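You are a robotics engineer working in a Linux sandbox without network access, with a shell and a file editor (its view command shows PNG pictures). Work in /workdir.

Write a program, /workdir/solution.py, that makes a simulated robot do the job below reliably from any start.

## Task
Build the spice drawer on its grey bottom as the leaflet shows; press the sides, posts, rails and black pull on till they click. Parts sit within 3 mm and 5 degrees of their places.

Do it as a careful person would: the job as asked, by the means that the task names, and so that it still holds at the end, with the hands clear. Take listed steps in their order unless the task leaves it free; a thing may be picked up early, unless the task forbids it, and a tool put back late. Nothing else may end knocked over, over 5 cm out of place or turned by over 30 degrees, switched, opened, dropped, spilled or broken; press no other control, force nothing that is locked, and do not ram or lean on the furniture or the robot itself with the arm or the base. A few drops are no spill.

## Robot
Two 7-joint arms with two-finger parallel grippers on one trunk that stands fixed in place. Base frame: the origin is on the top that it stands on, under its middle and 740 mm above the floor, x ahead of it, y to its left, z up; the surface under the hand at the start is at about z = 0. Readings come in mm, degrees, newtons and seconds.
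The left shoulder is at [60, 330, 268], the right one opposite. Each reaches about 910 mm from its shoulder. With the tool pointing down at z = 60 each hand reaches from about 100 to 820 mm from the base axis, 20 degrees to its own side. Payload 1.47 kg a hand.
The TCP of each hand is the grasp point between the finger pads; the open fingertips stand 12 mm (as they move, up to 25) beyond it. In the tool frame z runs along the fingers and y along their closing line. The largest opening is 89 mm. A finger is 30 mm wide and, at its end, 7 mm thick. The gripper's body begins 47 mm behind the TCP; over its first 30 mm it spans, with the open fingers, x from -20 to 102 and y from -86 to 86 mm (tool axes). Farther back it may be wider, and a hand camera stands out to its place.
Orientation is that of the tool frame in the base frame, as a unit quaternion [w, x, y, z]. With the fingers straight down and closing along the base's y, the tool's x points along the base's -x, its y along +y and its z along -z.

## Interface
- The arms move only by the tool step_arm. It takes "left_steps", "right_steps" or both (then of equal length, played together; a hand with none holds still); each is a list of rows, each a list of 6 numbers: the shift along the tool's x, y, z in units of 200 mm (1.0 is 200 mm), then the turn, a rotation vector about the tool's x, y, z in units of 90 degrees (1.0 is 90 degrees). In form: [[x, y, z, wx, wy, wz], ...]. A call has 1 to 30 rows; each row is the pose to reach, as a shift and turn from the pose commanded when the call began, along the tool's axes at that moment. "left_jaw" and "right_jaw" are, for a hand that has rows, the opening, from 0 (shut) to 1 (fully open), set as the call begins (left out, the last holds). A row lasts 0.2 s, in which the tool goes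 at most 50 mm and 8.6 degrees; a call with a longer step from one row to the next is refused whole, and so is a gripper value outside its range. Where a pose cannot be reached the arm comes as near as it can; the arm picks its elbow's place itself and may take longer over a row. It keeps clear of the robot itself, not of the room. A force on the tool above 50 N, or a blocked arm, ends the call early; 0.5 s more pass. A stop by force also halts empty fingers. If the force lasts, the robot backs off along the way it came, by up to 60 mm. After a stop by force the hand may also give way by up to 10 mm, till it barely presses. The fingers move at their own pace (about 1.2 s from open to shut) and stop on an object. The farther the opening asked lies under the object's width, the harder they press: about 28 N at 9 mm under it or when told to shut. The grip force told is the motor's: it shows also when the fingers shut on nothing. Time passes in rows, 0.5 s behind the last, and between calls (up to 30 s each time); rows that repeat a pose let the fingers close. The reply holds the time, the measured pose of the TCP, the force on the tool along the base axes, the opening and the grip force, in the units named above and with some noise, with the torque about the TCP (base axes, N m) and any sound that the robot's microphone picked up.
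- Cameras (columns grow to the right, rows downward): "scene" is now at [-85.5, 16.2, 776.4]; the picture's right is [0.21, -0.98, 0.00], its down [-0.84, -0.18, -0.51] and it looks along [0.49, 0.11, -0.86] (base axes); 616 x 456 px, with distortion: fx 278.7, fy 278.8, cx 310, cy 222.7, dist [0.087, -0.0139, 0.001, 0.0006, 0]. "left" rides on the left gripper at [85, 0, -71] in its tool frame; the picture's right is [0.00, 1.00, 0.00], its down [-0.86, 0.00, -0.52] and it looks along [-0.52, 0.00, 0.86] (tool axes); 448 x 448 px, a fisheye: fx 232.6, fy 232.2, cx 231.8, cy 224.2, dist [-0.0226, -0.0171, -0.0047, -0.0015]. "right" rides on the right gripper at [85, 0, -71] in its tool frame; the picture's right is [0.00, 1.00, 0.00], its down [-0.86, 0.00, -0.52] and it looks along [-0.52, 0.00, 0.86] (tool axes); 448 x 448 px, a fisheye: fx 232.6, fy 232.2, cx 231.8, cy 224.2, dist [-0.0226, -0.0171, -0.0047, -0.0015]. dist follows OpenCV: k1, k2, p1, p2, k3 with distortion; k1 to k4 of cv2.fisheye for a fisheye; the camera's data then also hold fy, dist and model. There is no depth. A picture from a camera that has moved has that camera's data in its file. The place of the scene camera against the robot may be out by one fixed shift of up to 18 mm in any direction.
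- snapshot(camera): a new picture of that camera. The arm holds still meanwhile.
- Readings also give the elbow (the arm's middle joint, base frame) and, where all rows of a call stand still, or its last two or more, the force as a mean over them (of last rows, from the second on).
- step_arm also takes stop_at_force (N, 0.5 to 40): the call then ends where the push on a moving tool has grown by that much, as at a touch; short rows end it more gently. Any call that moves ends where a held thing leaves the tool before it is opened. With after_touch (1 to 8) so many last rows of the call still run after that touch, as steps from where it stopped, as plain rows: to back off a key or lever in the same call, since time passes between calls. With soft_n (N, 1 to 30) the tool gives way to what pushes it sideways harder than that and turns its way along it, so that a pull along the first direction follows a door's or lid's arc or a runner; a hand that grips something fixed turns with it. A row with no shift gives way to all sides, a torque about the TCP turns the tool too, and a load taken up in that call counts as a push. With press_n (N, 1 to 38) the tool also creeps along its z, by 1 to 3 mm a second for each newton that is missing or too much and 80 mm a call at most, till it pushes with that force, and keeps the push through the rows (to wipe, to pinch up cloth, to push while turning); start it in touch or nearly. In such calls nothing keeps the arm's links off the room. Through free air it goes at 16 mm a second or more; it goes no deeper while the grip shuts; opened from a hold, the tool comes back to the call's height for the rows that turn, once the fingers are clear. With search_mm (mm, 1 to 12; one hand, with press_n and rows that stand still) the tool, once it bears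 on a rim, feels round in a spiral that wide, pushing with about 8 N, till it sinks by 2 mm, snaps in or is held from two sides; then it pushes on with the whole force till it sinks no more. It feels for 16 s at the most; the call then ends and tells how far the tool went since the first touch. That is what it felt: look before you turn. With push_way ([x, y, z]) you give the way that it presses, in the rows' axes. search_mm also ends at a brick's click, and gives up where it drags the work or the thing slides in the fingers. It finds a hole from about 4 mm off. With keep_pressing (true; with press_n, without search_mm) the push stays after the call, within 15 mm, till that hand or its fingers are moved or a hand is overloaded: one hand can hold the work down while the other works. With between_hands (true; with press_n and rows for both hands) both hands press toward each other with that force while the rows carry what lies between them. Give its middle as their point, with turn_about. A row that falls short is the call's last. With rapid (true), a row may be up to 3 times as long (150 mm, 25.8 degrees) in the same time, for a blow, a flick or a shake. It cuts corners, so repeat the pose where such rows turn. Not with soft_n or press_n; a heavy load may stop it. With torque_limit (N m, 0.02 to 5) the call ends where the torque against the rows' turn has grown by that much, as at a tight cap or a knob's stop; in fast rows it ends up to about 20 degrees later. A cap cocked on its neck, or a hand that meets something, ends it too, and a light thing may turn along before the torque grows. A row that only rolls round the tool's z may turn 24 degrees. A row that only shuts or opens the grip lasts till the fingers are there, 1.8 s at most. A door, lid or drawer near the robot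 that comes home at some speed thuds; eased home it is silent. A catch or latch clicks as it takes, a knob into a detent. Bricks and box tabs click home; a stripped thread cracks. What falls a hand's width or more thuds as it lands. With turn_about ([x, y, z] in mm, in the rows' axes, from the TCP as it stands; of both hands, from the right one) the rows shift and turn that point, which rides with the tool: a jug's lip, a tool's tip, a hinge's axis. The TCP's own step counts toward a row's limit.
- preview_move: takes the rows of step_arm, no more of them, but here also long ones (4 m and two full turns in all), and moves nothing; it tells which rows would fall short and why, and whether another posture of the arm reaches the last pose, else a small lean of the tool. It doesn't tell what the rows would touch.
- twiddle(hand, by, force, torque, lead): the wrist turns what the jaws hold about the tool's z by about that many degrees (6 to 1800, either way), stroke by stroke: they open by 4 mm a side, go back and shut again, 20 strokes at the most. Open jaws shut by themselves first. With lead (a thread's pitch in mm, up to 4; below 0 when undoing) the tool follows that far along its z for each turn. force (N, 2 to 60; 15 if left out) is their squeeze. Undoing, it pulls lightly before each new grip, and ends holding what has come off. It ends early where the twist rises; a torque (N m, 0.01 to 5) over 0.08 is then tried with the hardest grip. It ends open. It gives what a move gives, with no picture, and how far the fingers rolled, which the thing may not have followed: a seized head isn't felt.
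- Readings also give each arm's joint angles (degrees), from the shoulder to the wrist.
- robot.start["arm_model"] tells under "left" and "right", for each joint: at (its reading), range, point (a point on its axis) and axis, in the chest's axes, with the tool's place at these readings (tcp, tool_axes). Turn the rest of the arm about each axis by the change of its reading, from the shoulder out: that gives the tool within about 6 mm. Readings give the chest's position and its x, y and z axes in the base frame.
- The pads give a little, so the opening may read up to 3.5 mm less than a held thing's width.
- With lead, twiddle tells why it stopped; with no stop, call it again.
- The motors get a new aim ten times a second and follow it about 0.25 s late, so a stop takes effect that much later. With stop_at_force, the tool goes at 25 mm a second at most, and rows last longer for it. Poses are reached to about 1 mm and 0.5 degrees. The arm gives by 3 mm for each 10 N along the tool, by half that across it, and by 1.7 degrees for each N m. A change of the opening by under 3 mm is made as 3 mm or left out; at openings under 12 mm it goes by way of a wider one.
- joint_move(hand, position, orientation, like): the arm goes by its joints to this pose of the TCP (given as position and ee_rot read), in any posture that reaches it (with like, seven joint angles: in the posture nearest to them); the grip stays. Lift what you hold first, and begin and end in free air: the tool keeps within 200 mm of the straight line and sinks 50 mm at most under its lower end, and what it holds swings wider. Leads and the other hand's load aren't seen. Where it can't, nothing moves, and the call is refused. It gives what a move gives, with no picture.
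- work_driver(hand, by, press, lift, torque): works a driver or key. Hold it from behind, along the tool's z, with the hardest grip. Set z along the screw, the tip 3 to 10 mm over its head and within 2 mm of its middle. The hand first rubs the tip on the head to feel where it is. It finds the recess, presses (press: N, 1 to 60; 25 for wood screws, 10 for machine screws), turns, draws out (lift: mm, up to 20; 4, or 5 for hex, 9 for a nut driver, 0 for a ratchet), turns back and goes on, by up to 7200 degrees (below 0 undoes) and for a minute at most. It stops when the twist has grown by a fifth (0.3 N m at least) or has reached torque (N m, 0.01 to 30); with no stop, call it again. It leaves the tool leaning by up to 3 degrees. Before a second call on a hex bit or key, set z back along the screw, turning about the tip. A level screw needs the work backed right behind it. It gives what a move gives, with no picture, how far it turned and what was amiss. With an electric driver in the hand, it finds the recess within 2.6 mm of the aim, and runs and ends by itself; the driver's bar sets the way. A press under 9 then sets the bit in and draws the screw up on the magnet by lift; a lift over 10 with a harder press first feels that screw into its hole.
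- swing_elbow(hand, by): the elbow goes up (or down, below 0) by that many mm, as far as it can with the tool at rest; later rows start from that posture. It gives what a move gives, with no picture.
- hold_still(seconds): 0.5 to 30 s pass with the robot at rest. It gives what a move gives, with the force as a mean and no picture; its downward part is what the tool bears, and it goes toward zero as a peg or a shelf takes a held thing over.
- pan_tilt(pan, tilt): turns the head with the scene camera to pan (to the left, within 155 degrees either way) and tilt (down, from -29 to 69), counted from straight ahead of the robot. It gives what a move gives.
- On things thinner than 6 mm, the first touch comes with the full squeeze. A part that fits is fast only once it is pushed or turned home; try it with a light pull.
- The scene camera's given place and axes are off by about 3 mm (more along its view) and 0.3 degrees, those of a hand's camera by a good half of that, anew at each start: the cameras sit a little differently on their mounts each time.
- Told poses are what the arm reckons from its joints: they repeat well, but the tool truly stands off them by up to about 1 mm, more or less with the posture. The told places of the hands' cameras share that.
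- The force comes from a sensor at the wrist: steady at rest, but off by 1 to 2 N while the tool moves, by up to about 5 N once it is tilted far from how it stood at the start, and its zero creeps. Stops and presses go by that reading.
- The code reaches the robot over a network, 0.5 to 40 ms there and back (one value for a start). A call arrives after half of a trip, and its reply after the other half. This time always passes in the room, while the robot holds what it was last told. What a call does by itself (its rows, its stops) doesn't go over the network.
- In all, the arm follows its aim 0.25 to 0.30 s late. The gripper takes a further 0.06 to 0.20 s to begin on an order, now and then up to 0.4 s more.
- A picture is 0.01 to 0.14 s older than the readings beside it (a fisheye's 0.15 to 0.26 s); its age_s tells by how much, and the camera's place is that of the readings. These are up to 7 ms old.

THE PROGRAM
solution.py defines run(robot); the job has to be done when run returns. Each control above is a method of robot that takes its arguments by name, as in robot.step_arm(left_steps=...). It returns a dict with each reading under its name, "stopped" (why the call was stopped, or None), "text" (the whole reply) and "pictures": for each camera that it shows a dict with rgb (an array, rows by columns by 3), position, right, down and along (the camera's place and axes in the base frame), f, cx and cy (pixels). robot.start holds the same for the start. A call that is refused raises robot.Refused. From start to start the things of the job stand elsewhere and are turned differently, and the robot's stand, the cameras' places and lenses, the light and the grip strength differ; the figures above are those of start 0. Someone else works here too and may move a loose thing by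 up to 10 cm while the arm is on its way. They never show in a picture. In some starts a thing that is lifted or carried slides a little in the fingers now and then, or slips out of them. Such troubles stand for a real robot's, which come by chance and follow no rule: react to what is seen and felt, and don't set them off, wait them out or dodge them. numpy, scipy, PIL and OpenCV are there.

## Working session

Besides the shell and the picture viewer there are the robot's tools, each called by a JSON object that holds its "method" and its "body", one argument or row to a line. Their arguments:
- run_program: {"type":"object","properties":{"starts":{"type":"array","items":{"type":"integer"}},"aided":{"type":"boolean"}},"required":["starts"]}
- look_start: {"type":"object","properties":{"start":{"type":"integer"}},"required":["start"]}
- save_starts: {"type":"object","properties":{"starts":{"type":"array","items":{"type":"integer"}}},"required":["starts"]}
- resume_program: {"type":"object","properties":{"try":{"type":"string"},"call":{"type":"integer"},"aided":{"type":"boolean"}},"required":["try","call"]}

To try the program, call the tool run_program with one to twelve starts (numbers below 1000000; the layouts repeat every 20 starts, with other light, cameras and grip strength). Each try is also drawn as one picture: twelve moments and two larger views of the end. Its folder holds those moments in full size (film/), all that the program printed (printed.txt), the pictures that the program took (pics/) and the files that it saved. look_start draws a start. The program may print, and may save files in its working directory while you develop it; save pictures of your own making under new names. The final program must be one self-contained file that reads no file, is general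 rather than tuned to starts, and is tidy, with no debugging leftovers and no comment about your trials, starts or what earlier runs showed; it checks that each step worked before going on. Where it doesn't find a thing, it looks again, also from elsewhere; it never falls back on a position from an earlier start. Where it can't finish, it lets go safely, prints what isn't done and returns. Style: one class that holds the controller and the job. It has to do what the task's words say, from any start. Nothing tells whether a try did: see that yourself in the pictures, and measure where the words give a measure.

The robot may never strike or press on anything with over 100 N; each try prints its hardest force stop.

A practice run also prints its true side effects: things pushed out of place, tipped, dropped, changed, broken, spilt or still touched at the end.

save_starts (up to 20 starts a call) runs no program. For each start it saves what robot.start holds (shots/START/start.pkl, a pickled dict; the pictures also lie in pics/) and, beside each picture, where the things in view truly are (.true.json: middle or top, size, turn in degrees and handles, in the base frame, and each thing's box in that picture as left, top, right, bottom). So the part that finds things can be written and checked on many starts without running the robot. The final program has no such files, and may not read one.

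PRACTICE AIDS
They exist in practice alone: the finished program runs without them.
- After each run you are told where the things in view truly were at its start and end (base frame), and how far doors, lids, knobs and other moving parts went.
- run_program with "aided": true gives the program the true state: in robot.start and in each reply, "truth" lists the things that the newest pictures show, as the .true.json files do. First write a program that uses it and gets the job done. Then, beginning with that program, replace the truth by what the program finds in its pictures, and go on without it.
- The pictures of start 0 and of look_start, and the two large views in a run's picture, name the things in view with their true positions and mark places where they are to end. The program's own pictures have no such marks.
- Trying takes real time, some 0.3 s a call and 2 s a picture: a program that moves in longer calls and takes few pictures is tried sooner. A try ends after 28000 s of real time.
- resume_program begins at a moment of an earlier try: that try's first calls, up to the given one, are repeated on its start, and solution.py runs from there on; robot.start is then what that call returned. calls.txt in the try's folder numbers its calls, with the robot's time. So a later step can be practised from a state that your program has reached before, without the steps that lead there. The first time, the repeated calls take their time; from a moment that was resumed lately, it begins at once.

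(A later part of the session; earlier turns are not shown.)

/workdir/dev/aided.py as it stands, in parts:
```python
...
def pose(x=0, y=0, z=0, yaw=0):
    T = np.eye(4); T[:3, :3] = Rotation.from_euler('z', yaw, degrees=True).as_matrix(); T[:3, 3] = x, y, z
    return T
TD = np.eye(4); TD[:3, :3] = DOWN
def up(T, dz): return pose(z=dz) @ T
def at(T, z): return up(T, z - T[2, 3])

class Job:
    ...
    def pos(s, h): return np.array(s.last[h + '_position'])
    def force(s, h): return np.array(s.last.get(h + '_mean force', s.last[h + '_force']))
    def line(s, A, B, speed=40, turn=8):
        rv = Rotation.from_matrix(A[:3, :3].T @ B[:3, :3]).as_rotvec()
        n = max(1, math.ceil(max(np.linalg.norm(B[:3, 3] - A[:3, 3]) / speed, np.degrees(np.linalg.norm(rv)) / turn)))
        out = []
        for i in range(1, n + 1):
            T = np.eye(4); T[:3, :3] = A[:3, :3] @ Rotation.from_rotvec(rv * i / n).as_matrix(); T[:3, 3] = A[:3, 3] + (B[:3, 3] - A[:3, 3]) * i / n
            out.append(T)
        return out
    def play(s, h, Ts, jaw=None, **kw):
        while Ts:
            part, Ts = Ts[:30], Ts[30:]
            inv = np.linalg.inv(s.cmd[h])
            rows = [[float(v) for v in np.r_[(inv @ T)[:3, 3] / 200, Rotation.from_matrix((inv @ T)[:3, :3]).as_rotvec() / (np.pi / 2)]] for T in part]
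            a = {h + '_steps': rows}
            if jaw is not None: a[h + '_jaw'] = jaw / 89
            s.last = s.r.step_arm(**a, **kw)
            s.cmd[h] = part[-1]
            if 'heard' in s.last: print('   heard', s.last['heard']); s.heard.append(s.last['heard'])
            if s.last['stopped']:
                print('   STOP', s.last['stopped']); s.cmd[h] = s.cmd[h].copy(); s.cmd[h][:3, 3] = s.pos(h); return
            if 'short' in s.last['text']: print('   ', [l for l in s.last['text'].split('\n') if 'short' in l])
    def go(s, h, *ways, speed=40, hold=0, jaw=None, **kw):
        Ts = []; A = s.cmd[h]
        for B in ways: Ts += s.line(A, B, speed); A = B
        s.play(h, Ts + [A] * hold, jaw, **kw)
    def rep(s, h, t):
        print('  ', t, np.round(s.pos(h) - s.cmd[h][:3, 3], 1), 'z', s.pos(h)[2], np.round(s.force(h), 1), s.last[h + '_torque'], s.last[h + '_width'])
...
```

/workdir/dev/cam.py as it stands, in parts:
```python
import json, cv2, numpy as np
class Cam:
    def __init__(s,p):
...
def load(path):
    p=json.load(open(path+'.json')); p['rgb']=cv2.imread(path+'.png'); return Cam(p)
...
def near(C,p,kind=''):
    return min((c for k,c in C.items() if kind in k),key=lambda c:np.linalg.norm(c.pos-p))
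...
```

View /workdir/v/a.png

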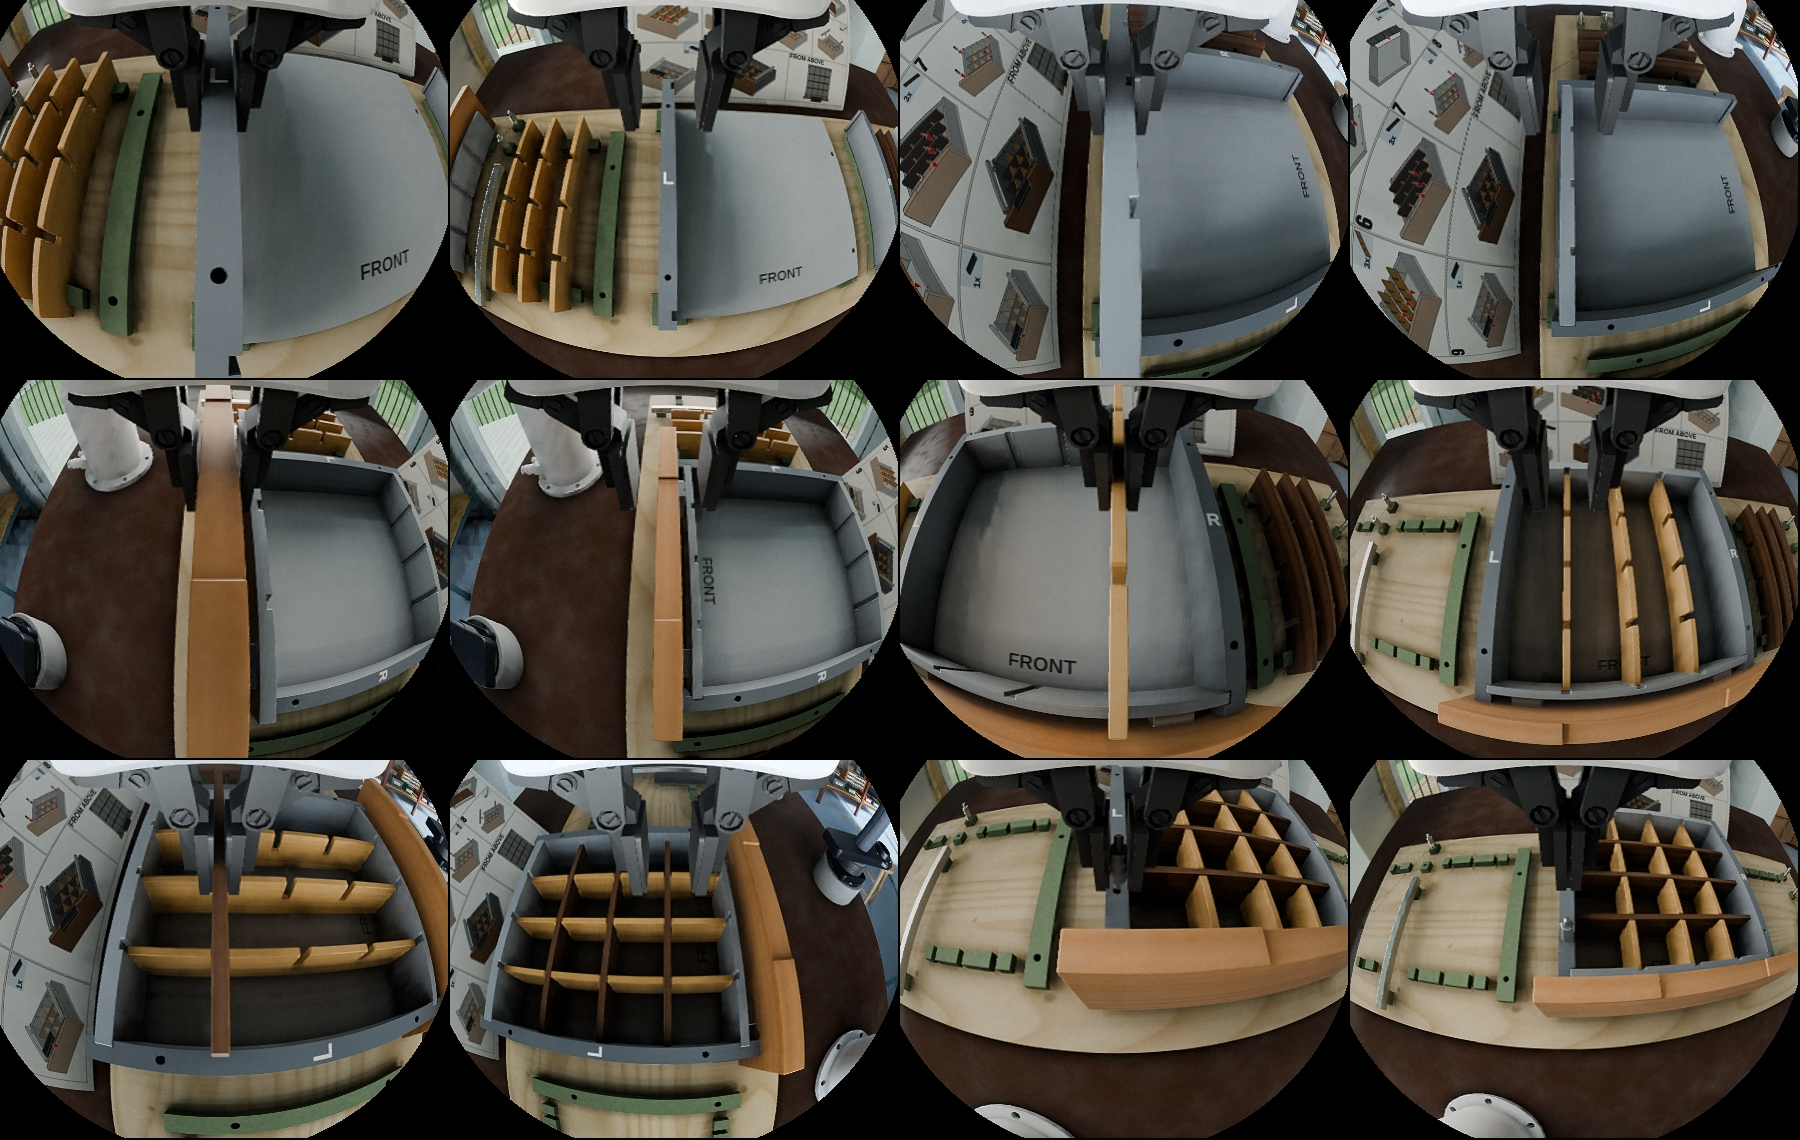

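```bash
cd /workdir; python3 - <<'EOF'
src=open('dev/aided.py').read()
head=src[:src.index('    def rep(s, h, t):')]
head=head.replace("speed=40","speed=49").replace("turn=8","turn=8.5")
head=head.replace("""s.cmd[h] = s.cmd[h].copy(); s.cmd[h][:3, 3] = s.pos(h); return""","""s.cmd[h] = s.meas(h); return""")
head=head.replace("print('   heard', s.last['heard'])","print('   heard', s.last['heard'], s.last['time_s'])")
body='''    def meas(s, h):
        q = s.last[h + '_ee_rot']; T = np.eye(4); T[:3, :3] = Rotation.from_quat(q[1:] + q[:1]).as_matrix(); T[:3, 3] = s.pos(h); return T
    def rep(s, h, t):
        print('  ', t, np.round(s.pos(h) - s.cmd[h][:3, 3], 1), 'z', s.pos(h)[2], np.round(s.force(h), 1), s.last[h + '_torque'], s.last[h + '_width'])
    def snap(s, h, tag, name=None, near=None):
        r = s.r.snapshot(camera=h)
        s.log.append(dict(tag=tag, hand=h, part=s.part, t=r['time_s'], cam={k: (v.tolist() if hasattr(v, 'tolist') else v) for k, v in r['pictures'][h].items() if k != 'rgb'}, tcp=r.get(h + '_position'), quat=r.get(h + '_ee_rot'), width=r.get(h + '_width'), truth=r['truth']))
        json.dump(s.log, open('log.json', 'w'))
        if name:
            c = [t for t in r['truth'] if name in t['name']]
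            if c:
                t = min(c, key=lambda t: np.linalg.norm(np.array(t['centre'][:2]) - near[:2, 3]))
                print('   truth', tag, np.round(np.array(t['centre'][:2]) - near[:2, 3], 1), round(t['foot_top_z'][1] - near[2, 3], 1), t['yaw'], t['tilt'])
                return t
    def fit(s, name, h, src, dst, g, w, depth, snap=False, gap=16):
        print(name, s.last['time_s']); s.part += 1
        o = 'left' if h == 'right' else 'right'
        if abs(s.pos(o)[1] - s.B[1, 3]) < 300:
            s.go(o, pose(330, s.B[1, 3] + (330 if o == 'left' else -380), 250) @ TD)
        G = pose(*g) @ TD
        P = src @ G
        s.go(h, at(s.cmd[h], max(190, s.cmd[h][2, 3])), at(P, 190), up(src, 70) @ pose(g[0]) @ TD, jaw=w + gap, hold=2)
        t = s.snap(h, 'rack', name, src)
        if t and np.hypot(*(np.array(t['centre'][:2]) - src[:2, 3])) > 1.9 and name != 'front':
            print('MOVED', t); s.snap('scene', 'moved'); raise SystemError
        s.go(h, up(P, 30), speed=40); s.go(h, P, speed=15, hold=1)
        s.go(h, P, jaw=0); s.rep(h, 'grip')
        G = np.linalg.inv(src) @ pose(*(s.pos(h) - P[:3, 3])) @ P
        Q = dst @ G
        H = max(P[2, 3] + 85, Q[2, 3] + depth + 25) + (30 if name in ('post', 'rail', 'pull') else 0)
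        s.play(h, s.line(P, up(P, 16), 8) + s.line(up(P, 16), at(P, H)) + s.line(at(P, H), at(Q, H)) + s.line(at(Q, H), up(Q, depth + 15)) + [up(Q, depth + 15)] * 3); s.rep(h, 'hover')
        f0 = s.force(h)
        s.snap(h, 'hover', name, pose(*(s.pos(h) - Q[:3, 3])) @ dst)
        if s.last[h + '_width'] < w - 3: print('LOST'); s.snap('scene', 'lost'); raise SystemError
        d = depth - 3
        s.play(h, [up(Q, depth + v) for v in (8, 3, 1, -1, -3, -3, -3)]); s.rep(h, 'enter')
        if s.force(h)[2] - f0[2] > 3:
            for k in range(1, 4):
                sp = [pose(.6 * k * math.cos(a), .6 * k * math.sin(a)) @ up(Q, d) for a in np.arange(8) * np.pi / 4]
                s.play(h, sp + [up(Q, d)] * 3); s.rep(h, 'spiral %d' % k)
                if s.force(h)[2] - f0[2] < 2: break
            else:
                print('FAILED'); s.snap(h, 'failed', name, dst); raise SystemError
        s.heard.clear()
        s.go(h, up(Q, 2), speed=8, hold=0); s.rep(h, 'in')
        d = -2; s.go(h, up(Q, d), speed=2, hold=2); s.rep(h, 'home')
        while snap and not s.heard and d > -9:
            d -= 2; s.go(h, up(Q, d), hold=2); s.rep(h, 'press')
        s.go(h, at(Q, s.pos(h)[2]))
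        s.go(h, s.cmd[h], jaw=w + gap)
        if snap and not s.heard:
            s.go(h, up(Q, 35), speed=20)
            s.go(h, s.cmd[h], jaw=0)
            T = dst @ pose(g[0], 0, 25) @ TD
            s.go(h, up(T, 3), hold=2); d = 3
            while not s.heard and s.force(h)[2] < 38 and d > -18:
                d -= 2; s.go(h, up(T, d), hold=2); s.rep(h, 'tips')
        s.go(h, up(dst, 80) @ pose(g[0]) @ TD, speed=30, hold=2)
        s.snap(h, 'done', name, dst)
    def run(s):
        s.log = []; s.part = -1
        t = [t for t in s.r.start['truth'] if t['name'] == 'left drawer side'][0]['centre']
        K = pose(t[0], t[1] - 190, 0)
        s.B = B = K @ pose(18, 0, 31)
        for h, sg in (('right', -1), ('left', 1)):
            o = 'left' if h == 'right' else 'right'
            s.go(o, pose(330, s.B[1, 3] + (330 if o == 'left' else -380), 250) @ TD)
            for p in ((-20, 0, 170, 0), (-30, 60 * sg, 100, 0), (-15, 30 * sg, 130, 90 * sg)):
                s.go(h, B @ pose(*p) @ TD, hold=2, jaw=89); s.snap(h, 'cal')
        s.fit('left drawer side', 'left', K @ pose(0, 190, 83), B @ pose(0, 124, 56), (0, 0, 0), 14, 9.5, True)
        s.fit('right drawer side', 'right', K @ pose(0, -190, 83), B @ pose(0, -124, 56), (0, 0, 0), 14, 9.5, True)
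        s.fit('back', 'right', K @ pose(0, -352, 71), B @ pose(118.3, 0, 56, -90), (0, 0, 0), 12, 56)
        s.fit('front', 'left', K @ pose(0, 438, 122), B @ pose(-140.0, 0, 95, 90), (0, 0, -2), 18, 56)
        for a, b in ((232, -58.5), (272, 0), (312, 58.5)):
            s.fit('oak div', 'left', K @ pose(0, a, 60), B @ pose(-.3, b, 45), (0, 0, 3), 6, 56)
        for a, b in ((-232, 55.7), (-272, -.3), (-312, -56.3)):
            s.fit('walnut', 'right', K @ pose(0, a, 60), B @ pose(b, 0, 45, -90), (-29, 0, 3), 6, 56)
        for h, x, y, a, b in (('left', 90, 365, -85, 124), ('left', 135, 365, 85, 124), ('right', 50, -405, -85, -124), ('right', 105, -405, 85, -124)):
            s.fit('post', h, K @ pose(x, y, 59), B @ pose(a, b, 88), (0, 0, 0), 10, 8, True)
        s.fit('rail', 'left', K @ pose(-50, 363, 40), B @ pose(0, 124, 94), (0, 0, 10), 12, 7, True)
        s.fit('rail', 'right', K @ pose(-50, -452, 40), B @ pose(0, -124, 94), (0, 0, 10), 12, 7, True)
        s.fit('pull', 'right', K @ pose(-70, -404, 39.3), B @ pose(-147.0, 0, 95, -90), (0, 0, 9), 38, 12, True)
        s.go('right', pose(330, s.B[1, 3] - 380, 250) @ TD)
        s.snap('scene', 'end')

def run(robot):
    try: Job(robot).run()
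    except SystemError: pass
'''
open('dev/aided2.py','w').write('import json\n'+head+body)
EOF
cp dev/aided2.py solution.py
```

```text
(no output)
```

{"method": "run_program", "body": {
  "starts": [2,4,12,13],
  "aided": true
}}

```text
start 2: the program crashed; ended at 6 s after 3 calls; force stops 0; side effects: none; picture: runs/010_start2/film.png
truly, at the start (base frame, mm): drawer back middle [305.0, -182.0, 43.0], turned 0.0 degrees; oak drawer front middle [305.0, 599.0, 71.0], turned 180.0 degrees; oak divider middle [305.0, 402.0, 38.0], turned 0.0 degrees; oak divider middle [305.0, 442.0, 38.0], turned 0.0 degrees; oak divider middle [305.0, 482.0, 38.0], turned 0.0 degrees; walnut divider middle [305.0, -62.0, 38.0], turned 0.0 degrees; walnut divider middle [305.0, -102.0, 38.0], turned 0.0 degrees; walnut divider middle [305.0, -142.0, 38.0], turned 0.0 degrees; left drawer side middle [305.0, 360.0, 50.0], turned -90.0 degrees; right drawer side middle [305.0, -20.0, 50.0], turned -90.0 degrees; rail post middle [395.0, 535.0, 39.0], turned -90.0 degrees; rail post middle [440.0, 535.0, 39.0], turned -90.0 degrees; rail post middle [355.0, -235.0, 39.0], turned -90.0 degrees; rail post middle [410.0, -235.0, 39.0], turned -90.0 degrees; gallery rail middle [255.0, 533.0, 34.0], turned -90.0 degrees; gallery rail middle [255.0, -282.0, 34.0], turned -90.0 degrees
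truly, at the end (base frame, mm): drawer back middle [305.0, -182.0, 43.0], turned 0.0 degrees; oak drawer front middle [305.0, 599.0, 71.0], turned 180.0 degrees; oak divider middle [305.0, 402.0, 38.0], turned 0.0 degrees; oak divider middle [305.0, 442.0, 38.0], turned 0.0 degrees; oak divider middle [305.0, 482.0, 38.0], turned 0.0 degrees; walnut divider middle [305.0, -62.0, 38.0], turned 0.0 degrees; walnut divider middle [305.0, -102.0, 38.0], turned 0.0 degrees; walnut divider middle [305.0, -142.0, 38.0], turned 0.0 degrees; left drawer side middle [305.0, 360.0, 50.0], turned -90.0 degrees; right drawer side middle [305.0, -20.0, 50.0], turned -90.0 degrees; rail post middle [395.0, 535.0, 39.0], turned -90.0 degrees; rail post middle [440.0, 535.0, 39.0], turned -90.0 degrees; rail post middle [355.0, -235.0, 39.0], turned -90.0 degrees; rail post middle [410.0, -235.0, 39.0], turned -90.0 degrees; gallery rail middle [255.0, 533.0, 34.0], turned -90.0 degrees; gallery rail middle [255.0, -282.0, 34.0], turned -90.0 degrees
Traceback (most recent call last):
  File "solution.py", line 133, in run
    try: Job(robot).run()
         ~~~~~~~~~~~~~~^^
  File "solution.py", line 115, in run
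    s.go(h, B @ pose(*p) @ TD, hold=2, jaw=89); s.snap(h, 'cal')
                                                ~~~~~~^^^^^^^^^^
  File "solution.py", line 53, in snap
    s.log.append(dict(tag=tag, hand=h, part=s.part, t=r['time_s'], cam={k: (v.tolist() if hasattr(v, 'tolist') else v) for k, v in r['pictures'][h].items() if k != 'rgb'}, tcp=r.get(h + '_position'), quat=r.get(h + '_ee_rot'), width=r.get(h + '_width'), truth=r['truth']))
                                                      ~^^^^^^^^^^
KeyError: 'time_s'

start 4: the program crashed; ended at 6 s after 3 calls; force stops 0; side effects: none; picture: runs/010_start4/film.png
truly, at the start (base frame, mm): drawer back middle [355.0, -332.0, 43.0], turned 0.0 degrees; oak drawer front middle [355.0, 449.0, 71.0], turned 180.0 degrees; oak divider middle [355.0, 252.0, 38.0], turned 0.0 degrees; oak divider middle [355.0, 292.0, 38.0], turned 0.0 degrees; oak divider middle [355.0, 332.0, 38.0], turned 0.0 degrees; walnut divider middle [355.0, -212.0, 38.0], turned 0.0 degrees; walnut divider middle [355.0, -252.0, 38.0], turned 0.0 degrees; walnut divider middle [355.0, -292.0, 38.0], turned 0.0 degrees; left drawer side middle [355.0, 210.0, 50.0], turned -90.0 degrees; right drawer side middle [355.0, -170.0, 50.0], turned -90.0 degrees; rail post middle [445.0, 385.0, 39.0], turned -90.0 degrees; rail post middle [490.0, 385.0, 39.0], turned -90.0 degrees; rail post middle [405.0, -385.0, 39.0], turned -90.0 degrees; rail post middle [460.0, -385.0, 39.0], turned -90.0 degrees; gallery rail middle [305.0, 383.0, 34.0], turned -90.0 degrees; gallery rail middle [305.0, -432.0, 34.0], turned -90.0 degrees
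truly, at the end (base frame, mm): drawer back middle [355.0, -332.0, 43.0], turned 0.0 degrees; oak drawer front middle [355.0, 449.0, 71.0], turned 180.0 degrees; oak divider middle [355.0, 252.0, 38.0], turned 0.0 degrees; oak divider middle [355.0, 292.0, 38.0], turned 0.0 degrees; oak divider middle [355.0, 332.0, 38.0], turned 0.0 degrees; walnut divider middle [355.0, -212.0, 38.0], turned 0.0 degrees; walnut divider middle [355.0, -252.0, 38.0], turned 0.0 degrees; walnut divider middle [355.0, -292.0, 38.0], turned 0.0 degrees; left drawer side middle [355.0, 210.0, 50.0], turned -90.0 degrees; right drawer side middle [355.0, -170.0, 50.0], turned -90.0 degrees; rail post middle [445.0, 385.0, 39.0], turned -90.0 degrees; rail post middle [490.0, 385.0, 39.0], turned -90.0 degrees; rail post middle [405.0, -385.0, 39.0], turned -90.0 degrees; rail post middle [460.0, -385.0, 39.0], turned -90.0 degrees; gallery rail middle [305.0, 383.0, 34.0], turned -90.0 degrees; gallery rail middle [305.0, -432.0, 34.0], turned -90.0 degrees
    ["right hand out of reach, approached as far as the arm can: row 11 (row 11: the arm would meet the robot's body; short by 37.0 mm and 0.0 degrees)"]
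Traceback (most recent call last):
  File "solution.py", line 133, in run
    try: Job(robot).run()
         ~~~~~~~~~~~~~~^^
  File "solution.py", line 115, in run
    s.go(h, B @ pose(*p) @ TD, hold=2, jaw=89); s.snap(h, 'cal')
                                                ~~~~~~^^^^^^^^^^
  File "solution.py", line 53, in snap
    s.log.append(dict(tag=tag, hand=h, part=s.part, t=r['time_s'], cam={k: (v.tolist() if hasattr(v, 'tolist') else v) for k, v in r['pictures'][h].items() if k != 'rgb'}, tcp=r.get(h + '_position'), quat=r.get(h + '_ee_rot'), width=r.get(h + '_width'), truth=r['truth']))
                                                      ~^^^^^^^^^^
KeyError: 'time_s'

start 12: the program crashed; ended at 6 s after 3 calls; force stops 0; side effects: none; picture: runs/010_start12/film.png
truly, at the start (base frame, mm): drawer back middle [305.0, -132.0, 43.0], turned 0.0 degrees; oak drawer front middle [305.0, 649.0, 71.0], turned 180.0 degrees; oak divider middle [305.0, 452.0, 38.0], turned 0.0 degrees; oak divider middle [305.0, 492.0, 38.0], turned 0.0 degrees; oak divider middle [305.0, 532.0, 38.0], turned 0.0 degrees; walnut divider middle [305.0, -12.0, 38.0], turned 0.0 degrees; walnut divider middle [305.0, -52.0, 38.0], turned 0.0 degrees; walnut divider middle [305.0, -92.0, 38.0], turned 0.0 degrees; left drawer side middle [305.0, 410.0, 50.0], turned -90.0 degrees; right drawer side middle [305.0, 30.0, 50.0], turned -90.0 degrees; rail post middle [395.0, 585.0, 39.0], turned -90.0 degrees; rail post middle [440.0, 585.0, 39.0], turned -90.0 degrees; rail post middle [355.0, -185.0, 39.0], turned -90.0 degrees; rail post middle [410.0, -185.0, 39.0], turned -90.0 degrees; gallery rail middle [255.0, 583.0, 34.0], turned -90.0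 degrees; gallery rail middle [255.0, -232.0, 34.0], turned -90.0 degrees
truly, at the end (base frame, mm): drawer back middle [305.0, -132.0, 43.0], turned 0.0 degrees; oak drawer front middle [305.0, 649.0, 71.0], turned 180.0 degrees; oak divider middle [305.0, 452.0, 38.0], turned 0.0 degrees; oak divider middle [305.0, 492.0, 38.0], turned 0.0 degrees; oak divider middle [305.0, 532.0, 38.0], turned 0.0 degrees; walnut divider middle [305.0, -12.0, 38.0], turned 0.0 degrees; walnut divider middle [305.0, -52.0, 38.0], turned 0.0 degrees; walnut divider middle [305.0, -92.0, 38.0], turned 0.0 degrees; left drawer side middle [305.0, 410.0, 50.0], turned -90.0 degrees; right drawer side middle [305.0, 30.0, 50.0], turned -90.0 degrees; rail post middle [395.0, 585.0, 39.0], turned -90.0 degrees; rail post middle [440.0, 585.0, 39.0], turned -90.0 degrees; rail post middle [355.0, -185.0, 39.0], turned -90.0 degrees; rail post middle [410.0, -185.0, 39.0], turned -90.0 degrees; gallery rail middle [255.0, 583.0, 34.0], turned -90.0 degrees; gallery rail middle [255.0, -232.0, 34.0], turned -90.0 degrees
Traceback (most recent call last):
  File "solution.py", line 133, in run
    try: Job(robot).run()
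         ~~~~~~~~~~~~~~^^
  File "solution.py", line 115, in run
    s.go(h, B @ pose(*p) @ TD, hold=2, jaw=89); s.snap(h, 'cal')
                                                ~~~~~~^^^^^^^^^^
  File "solution.py", line 53, in snap
    s.log.append(dict(tag=tag, hand=h, part=s.part, t=r['time_s'], cam={k: (v.tolist() if hasattr(v, 'tolist') else v) for k, v in r['pictures'][h].items() if k != 'rgb'}, tcp=r.get(h + '_position'), quat=r.get(h + '_ee_rot'), width=r.get(h + '_width'), truth=r['truth']))
                                                      ~^^^^^^^^^^
KeyError: 'time_s'

start 13: the program crashed; ended at 6 s after 3 calls; force stops 0; side effects: none; picture: runs/010_start13/film.png
truly, at the start (base frame, mm): drawer back middle [305.0, -332.0, 43.0], turned 0.0 degrees; oak drawer front middle [305.0, 449.0, 71.0], turned -180.0 degrees; oak divider middle [305.0, 252.0, 38.0], turned 0.0 degrees; oak divider middle [305.0, 292.0, 38.0], turned 0.0 degrees; oak divider middle [305.0, 332.0, 38.0], turned 0.0 degrees; walnut divider middle [305.0, -212.0, 38.0], turned 0.0 degrees; walnut divider middle [305.0, -252.0, 38.0], turned 0.0 degrees; walnut divider middle [305.0, -292.0, 38.0], turned 0.0 degrees; left drawer side middle [305.0, 210.0, 50.0], turned -90.0 degrees; right drawer side middle [305.0, -170.0, 50.0], turned -90.0 degrees; rail post middle [395.0, 385.0, 39.0], turned -90.0 degrees; rail post middle [440.0, 385.0, 39.0], turned -90.0 degrees; rail post middle [355.0, -385.0, 39.0], turned -90.0 degrees; rail post middle [410.0, -385.0, 39.0], turned -90.0 degrees; gallery rail middle [255.0, 383.0, 34.0], turned -90.0 degrees; gallery rail middle [255.0, -432.0, 34.0], turned -90.0 degrees
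truly, at the end (base frame, mm): drawer back middle [305.0, -332.0, 43.0], turned 0.0 degrees; oak drawer front middle [305.0, 449.0, 71.0], turned -180.0 degrees; oak divider middle [305.0, 252.0, 38.0], turned 0.0 degrees; oak divider middle [305.0, 292.0, 38.0], turned 0.0 degrees; oak divider middle [305.0, 332.0, 38.0], turned 0.0 degrees; walnut divider middle [305.0, -212.0, 38.0], turned 0.0 degrees; walnut divider middle [305.0, -252.0, 38.0], turned 0.0 degrees; walnut divider middle [305.0, -292.0, 38.0], turned 0.0 degrees; left drawer side middle [305.0, 210.0, 50.0], turned -90.0 degrees; right drawer side middle [305.0, -170.0, 50.0], turned -90.0 degrees; rail post middle [395.0, 385.0, 39.0], turned -90.0 degrees; rail post middle [440.0, 385.0, 39.0], turned -90.0 degrees; rail post middle [355.0, -385.0, 39.0], turned -90.0 degrees; rail post middle [410.0, -385.0, 39.0], turned -90.0 degrees; gallery rail middle [255.0, 383.0, 34.0], turned -90.0 degrees; gallery rail middle [255.0, -432.0, 34.0], turned -90.0 degrees
    ["right hand out of reach, approached as far as the arm can: row 10 (row 10: the arm would meet the robot's body; short by 30.0 mm and 0.0 degrees)"]
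Traceback (most recent call last):
  File "solution.py", line 133, in run
    try: Job(robot).run()
         ~~~~~~~~~~~~~~^^
  File "solution.py", line 115, in run
    s.go(h, B @ pose(*p) @ TD, hold=2, jaw=89); s.snap(h, 'cal')
                                                ~~~~~~^^^^^^^^^^
  File "solution.py", line 53, in snap
    s.log.append(dict(tag=tag, hand=h, part=s.part, t=r['time_s'], cam={k: (v.tolist() if hasattr(v, 'tolist') else v) for k, v in r['pictures'][h].items() if k != 'rgb'}, tcp=r.get(h + '_position'), quat=r.get(h + '_ee_rot'), width=r.get(h + '_width'), truth=r['truth']))
                                                      ~^^^^^^^^^^
KeyError: 'time_s'
```

```bash
cd /workdir; ls runs/010_start4/film; python3 -c "
import cv2,glob,numpy as np,pickle
a=[cv2.imread(sorted(glob.glob(f'runs/010_start{s}/film/*'))[-1]) for s in (4,13)]
print(a[0].shape); cv2.imwrite('v/a.png',np.hstack(a))
for s in range(20):
    d=pickle.load(open(f'shots/{s}/start.pkl','rb'))
    print(s,d['left_joint angles'],np.round(d['left_elbow']),d['right_joint angles'],np.round(d['right_elbow']))
"
```

```text
00_0s.png
01_0s.png
02_0s.png
03_6s.png
04_6s.png
05_6s.png
06_6s.png
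07_6s.png
08_6s.png
09_6s.png
10_6s.png
11_6s.png
(400, 640, 3)
0 [48.8, -16.2, -10.9, 121.2, -3.1, 74.7, -140.9] [ 46. 361. 564.] [73.9, -52.0, -38.1, 123.5, -29.7, 100.2, -137.7] [  34. -536.  481.]
1 [29.0, -0.3, 4.4, 109.4, 0.0, 70.9, -146.7] [102. 302. 561.] [76.4, -38.7, -45.1, 126.9, -26.5, 83.5, -138.3] [  60. -489.  520.]
2 [51.7, -7.9, -21.9, 115.7, -3.1, 71.7, -148.9] [ 80. 336. 565.] [79.2, -33.5, -49.3, 129.6, -25.7, 75.2, -138.1] [  74. -469.  531.]
3 [48.8, -16.4, -10.7, 116.9, -3.1, 79.2, -141.0] [ 46. 361. 564.] [73.9, -43.8, -40.9, 123.7, -27.0, 92.0, -139.0] [  45. -507.  507.]
4 [26.1, 6.9, 13.1, 97.7, -1.7, 75.5, -140.4] [132. 281. 553.] [-58.4, -23.5, 23.1, 124.0, 9.2, 77.9, 141.0] [  40. -258.  556.]
5 [48.4, -15.8, -10.1, 115.4, -2.8, 80.1, -140.9] [ 47. 358. 564.] [-65.3, -11.8, 50.9, 119.4, 9.8, 68.3, 161.4] [  85. -288.  562.]
6 [8.0, 8.6, 24.5, 88.4, -3.6, 83.7, -147.3] [147. 296. 551.] [71.9, -51.9, -38.6, 126.5, -29.6, 97.4, -138.4] [  27. -535.  481.]
7 [9.0, 12.0, 22.3, 80.6, -4.5, 88.3, -149.1] [164. 293. 545.] [85.5, -47.4, -50.8, 119.3, -34.9, 94.3, -137.1] [  85. -526.  491.]
8 [49.1, -16.8, -11.3, 118.7, -3.4, 77.9, -141.0] [ 45. 363. 563.] [79.7, -32.3, -48.2, 125.8, -24.0, 78.1, -138.5] [  76. -462.  534.]
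9 [48.6, -16.0, -10.4, 111.1, -2.9, 84.7, -141.2] [ 47. 360. 564.] [82.7, -28.9, -49.0, 120.3, -21.8, 80.4, -138.6] [  85. -446.  541.]
10 [2.2, 12.7, 30.6, 80.5, -6.4, 88.4, -147.8] [168. 299. 544.] [69.8, -36.5, -56.2, 127.2, -30.4, 77.1, -153.0] [  49. -487.  521.]
11 [24.4, 6.4, 14.4, 89.2, -1.6, 84.5, -141.1] [131. 284. 553.] [-56.4, -34.0, 39.3, 131.5, 21.4, 77.0, 152.8] [  15. -203.  534.]
12 [61.7, -31.0, -24.8, 127.2, -12.6, 81.6, -138.1] [ 27. 437. 544.] [61.5, -25.6, -23.5, 123.1, -10.0, 80.8, -138.2] [  39. -413.  553.]
13 [31.3, 13.6, 12.7, 95.5, -3.2, 71.2, -135.4] [156. 258. 541.] [-63.2, -23.2, 36.4, 121.9, 13.9, 77.3, 147.7] [  53. -248.  554.]
14 [27.5, -5.1, 2.2, 116.5, 0.2, 68.6, -150.4] [ 83. 316. 565.] [76.3, -38.4, -44.3, 125.1, -25.9, 85.0, -138.6] [  59. -487.  521.]
15 [53.8, -26.6, -18.4, 126.5, -8.2, 79.1, -141.1] [ 22. 410. 552.] [62.4, -32.8, -24.5, 122.7, -13.1, 87.7, -138.1] [  24. -445.  540.]
16 [35.3, -10.6, 3.9, 118.9, 0.9, 71.6, -141.2] [ 56. 328. 566.] [-60.7, -14.8, 49.5, 121.9, 12.2, 68.3, 163.4] [  74. -274.  560.]
17 [24.6, 7.5, 15.3, 90.9, -2.1, 81.8, -140.0] [135. 280. 552.] [-75.8, -20.1, 52.9, 120.2, 16.7, 72.9, 150.3] [  83. -251.  554.]
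18 [5.8, 14.4, 30.7, 96.0, -7.7, 71.7, -142.0] [174. 292. 541.] [-63.7, -15.9, 43.9, 113.9, 11.2, 77.9, 156.8] [  73. -274.  560.]
19 [25.5, 11.3, 17.6, 91.4, -3.5, 77.9, -136.5] [149. 270. 546.] [-63.7, -22.7, 29.4, 117.3, 11.0, 82.9, 142.5] [  52. -255.  556.]
```

View /workdir/v/a.png

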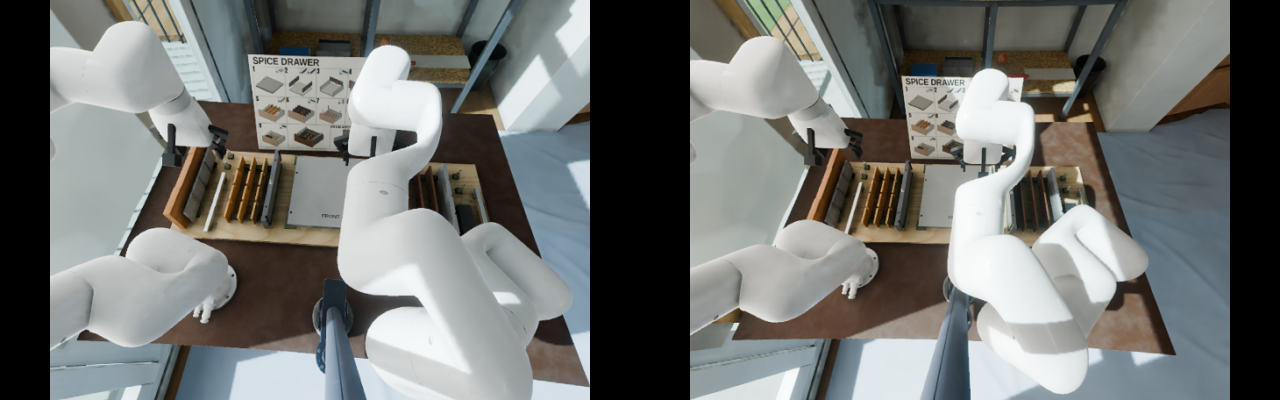

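```bash
cd /workdir/dev; cat > kin.py <<'EOF'
import pickle, numpy as np
from scipy.spatial.transform import Rotation as Rot
from scipy.optimize import least_squares
S=pickle.load(open('/workdir/shots/0/start.pkl','rb'))
def fk(h,q,S=S):
    m=S['arm_model'][h]; R=np.eye(3); t=np.array(S['chest position'],float); pts=[]
    for p,a,d in zip(m['point'],m['axis'],np.radians(np.array(q)-m['at'])):
        p=np.array(p); pts.append(R@p+t); r=Rot.from_rotvec(np.array(a)/np.linalg.norm(a)*d).as_matrix()
        t=t+R@(p-r@p); R=R@r
    return R@np.array(m['tcp'])+t, R@np.array(m['tool_axes']).T, pts
def ik(h,p,R,q0,w=np.array([0,0,1,0,1,0,0])*.02):
    lim=np.array(S['arm_model'][h]['range']).T+np.array([[3],[-3]])
    def f(q):
        a,B,_=fk(h,q); return np.r_[a-p,Rot.from_matrix(B@R.T).as_rotvec()*300,(q-q0)*(w+.001)]
    s=least_squares(f,np.clip(q0,lim[0]+1,lim[1]-1),bounds=lim)
    return s.x,np.linalg.norm(s.fun[:6])
def tool(yaw): return Rot.from_euler('z',yaw,degrees=True).as_matrix()@np.diag([-1.,1,-1])
if __name__=='__main__':
    for kx,ky in [(355,120),(355,20),(305,20),(305,70),(305,220)]:
        print('layout',kx,ky)
        for n,h,x,y,z,yaw in [('front','left',0,438,120,180),('rail','left',-50,363,50,180),('oak','left',0,272,63,180),('side','left',0,190,83,180),('front+','left',-122,0,124,270),('rail','right',-50,-452,50,180),('pull','right',-70,-404,48,180),('waln','right',0,-312,63,180),('pull+','right',-129,0,135,90),('back+','right',136,0,87,90)]:
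            p=np.array([kx+x,ky+y,z]); sg=1 if h=='left' else -1
            az=np.degrees(np.arctan2(330-sg*p[1],p[0]-60))
            best=None
            for j3 in (0,-30,30):
                q,e=ik(h,p,tool(yaw),np.array([az-j3,-20,j3,140,0,50,az+(90 if yaw!=180 else 0)]))
                if best is None or e<best[1]-.5: best=(q,e)
            print('  ',n,h,p,best[0].round(),round(best[1],1),fk(h,best[0])[2][3].round())
EOF
python3 kin.py
```

```text
layout 355 120
   front left [355 558 120] [-38.  -9.   0. 146.  -0.  43. -38.] 0.0 [ 66. 334. 566.]
   rail left [305 483  50] [-32. -13.   0. 165.  -0.  27. -32.] 0.0 [ 49. 323. 565.]
   oak left [355 392  63] [-12. -13.   0. 163.  -0.  31. -12.] 0.0 [ 45. 327. 565.]
   side left [355 310  83] [  4. -19.   0. 163.  -0.  36.   4.] 0.0 [ 17. 333. 562.]
   front+ left [233 120 124] [ 51. -32.   0. 164.  -0.  48. 141.] 0.0 [ -9. 414. 545.]
   rail right [ 305 -332   50] [ -0. -23.  -0. 174.   0.  29.  -0.] 0.0 [  -5. -329.  558.]
   pull right [ 285 -284   48] [ 12. -27.  -0. 177.   0.  30.  12.] 0.0 [ -22. -347.  554.]
   waln right [ 355 -192   63] [ 25.  -8.  -0. 158.   0.  31.  25.] 0.0 [  68. -326.  565.]
   pull+ right [226 120 135] [ 70.   9.  -0. 123.  -0.  49. 160.] 0.0 [  93. -241.  550.]
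   back+ right [491 120  87] [ 46.  38.  -0.  87.  -0.  55. 136.] 0.0 [ 213. -170.  466.]
layout 355 20
   front left [355 458 120] [-23. -19.   0. 156.  -0.  43. -23.] 0.0 [ 17. 312. 562.]
   rail left [305 383  50] [-12. -21.   0. 173.  -0.  29. -12.] 0.0 [  3. 318. 560.]
   oak left [355 292  63] [  7. -14.   0. 163.  -0.  31.   7.] 0.0 [ 40. 333. 565.]
   side left [355 210  83] [ 22. -14.   0. 158.  -0.  35.  22.] 0.0 [ 43. 337. 565.]
   front+ left [233  20 124] [ 61. -13.   0. 149.  -0.  44. 151.] 0.0 [ 54. 342. 565.]
   rail right [ 305 -432   50] [-23. -18.  -0. 170.   0.  28. -23.] 0.0 [  23. -315.  563.]
   pull right [ 285 -384   48] [-13. -26.  -0. 176.   0.  30. -13.] 0.0 [ -19. -311.  554.]
   waln right [ 355 -292   63] [  7. -14.  -0. 163.   0.  31.   7.] 0.0 [  40. -333.  565.]
   pull+ right [226  20 135] [ 65.  -8.  -0. 142.   0.  46. 155.] 0.0 [  65. -319.  565.]
   back+ right [491  20  87] [ 39.  26.  -0. 107.  -0.  47. 129.] 0.0 [ 196. -220.  509.]
layout 305 20
   front left [305 458 120] [-28. -30.   0. 164.  -0.  46. -28.] 0.0 [-29. 284. 548.]
   rail left [255 383  50] [ 22. -50. -57. 178. -56.  51.  20.] 0.1 [-114.  448.  479.]
   oak left [305 292  63] [  9. -26.   0. 173.  -0.  33.   9.] 0.0 [-19. 342. 555.]
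   side left [305 210  83] [ 26. -24.   0. 167.  -0.  37.  26.] 0.0 [ -4. 361. 557.]
   front+ left [183  20 124] [ 68. -17.   0. 153.  -0.  44. 158.] 0.0 [ 47. 364. 563.]
   rail right [ 255 -432   50] [-41. -31.  20. 178.  19.  33. -39.] 0.1 [ -11. -246.  545.]
   pull right [ 235 -384   48] [ -69. -113.   86.  178.   87.  113.  -67.] 1.1 [ 10. -58. 157.]
   waln right [ 305 -292   63] [  9. -26.  -0. 173.   0.  33.   9.] 0.0 [ -19. -342.  555.]
   pull+ right [176  20 135] [ 72. -11.  -0. 146.   0.  46. 162.] 0.0 [  58. -336.  565.]
   back+ right [441  20  87] [ 43.  20.  -0. 116.  -0.  44. 133.] 0.0 [ 169. -230.  526.]
layout 305 70
   front left [305 508 120] [-36. -23.   0. 159.  -0.  44. -36.] 0.0 [  5. 290. 558.]
   rail left [255 433  50] [-16. -31. -17. 178. -16.  33. -17.] 0.1 [-46. 315. 546.]
   oak left [305 342  63] [ -3. -26.   0. 173.  -0.  33.  -3.] 0.0 [-23. 326. 554.]
   side left [305 260  83] [ 16. -29.   0. 170.  -0.  38.  16.] 0.0 [-31. 356. 550.]
   front+ left [183  70 124] [ 65. -28.   0. 161.  -0.  46. 155.] 0.0 [ 22. 411. 552.]
   rail right [ 255 -382   50] [-52. -50.  58. 178.  56.  51. -50.] 0.1 [ -32. -139.  477.]
   pull right [ 235 -334   48] [ -53. -113.   85.  178.   85.  114.  -51.] 6.9 [-62. -82. 158.]
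   waln right [ 305 -242   63] [ 20. -22.  -0. 170.   0.  32.  20.] 0.0 [   0. -351.  559.]
   pull+ right [176  70 135] [ 74.  -3.  -0. 136.   0.  46. 164.] 0.0 [  71. -292.  563.]
   back+ right [441  70  87] [ 46.  25.  -0. 108.  -0.  47. 136.] 0.0 [ 179. -205.  510.]
layout 305 220
   front left [305 658 120] [-53.  -2.  -0. 139.  -0.  43. -53.] 0.0 [ 85. 364. 563.]
   rail left [255 583  50] [-52.  -7.   0. 159.  -0.  27. -52.] 0.0 [ 70. 343. 565.]
   oak left [305 492  63] [-33. -15.   0. 164.  -0.  31. -33.] 0.0 [ 40. 317. 565.]
   side left [305 410  83] [-18. -28.   0. 170.  -0.  38. -18.] 0.0 [-26. 302. 551.]
   front+ left [183 220 124] [ 75. -82. -39. 178. -38.  83. 164.] 0.1 [ 18. 613. 351.]
   rail right [ 255 -232   50] [  9. -32.  26. 178.  25.  34.  11.] 0.1 [ -59. -327.  541.]
   pull right [ 235 -184   48] [ 40. -27.  -0. 177.   0.  30.  40.] 0.0 [  -6. -385.  553.]
   waln right [305 -92  63] [ 44.  -6.  -0. 155.   0.  31.  44.] 0.0 [  77. -313.  565.]
   pull+ right [176 220 135] [ 78.  23.  -0. 103.  -0.  55. 168.] 0.0 [  93. -171.  517.]
   back+ right [441 220  87] [ 55.  48.  -0.  69.  -0.  62. 145.] 0.0 [ 204. -122.  424.]
```

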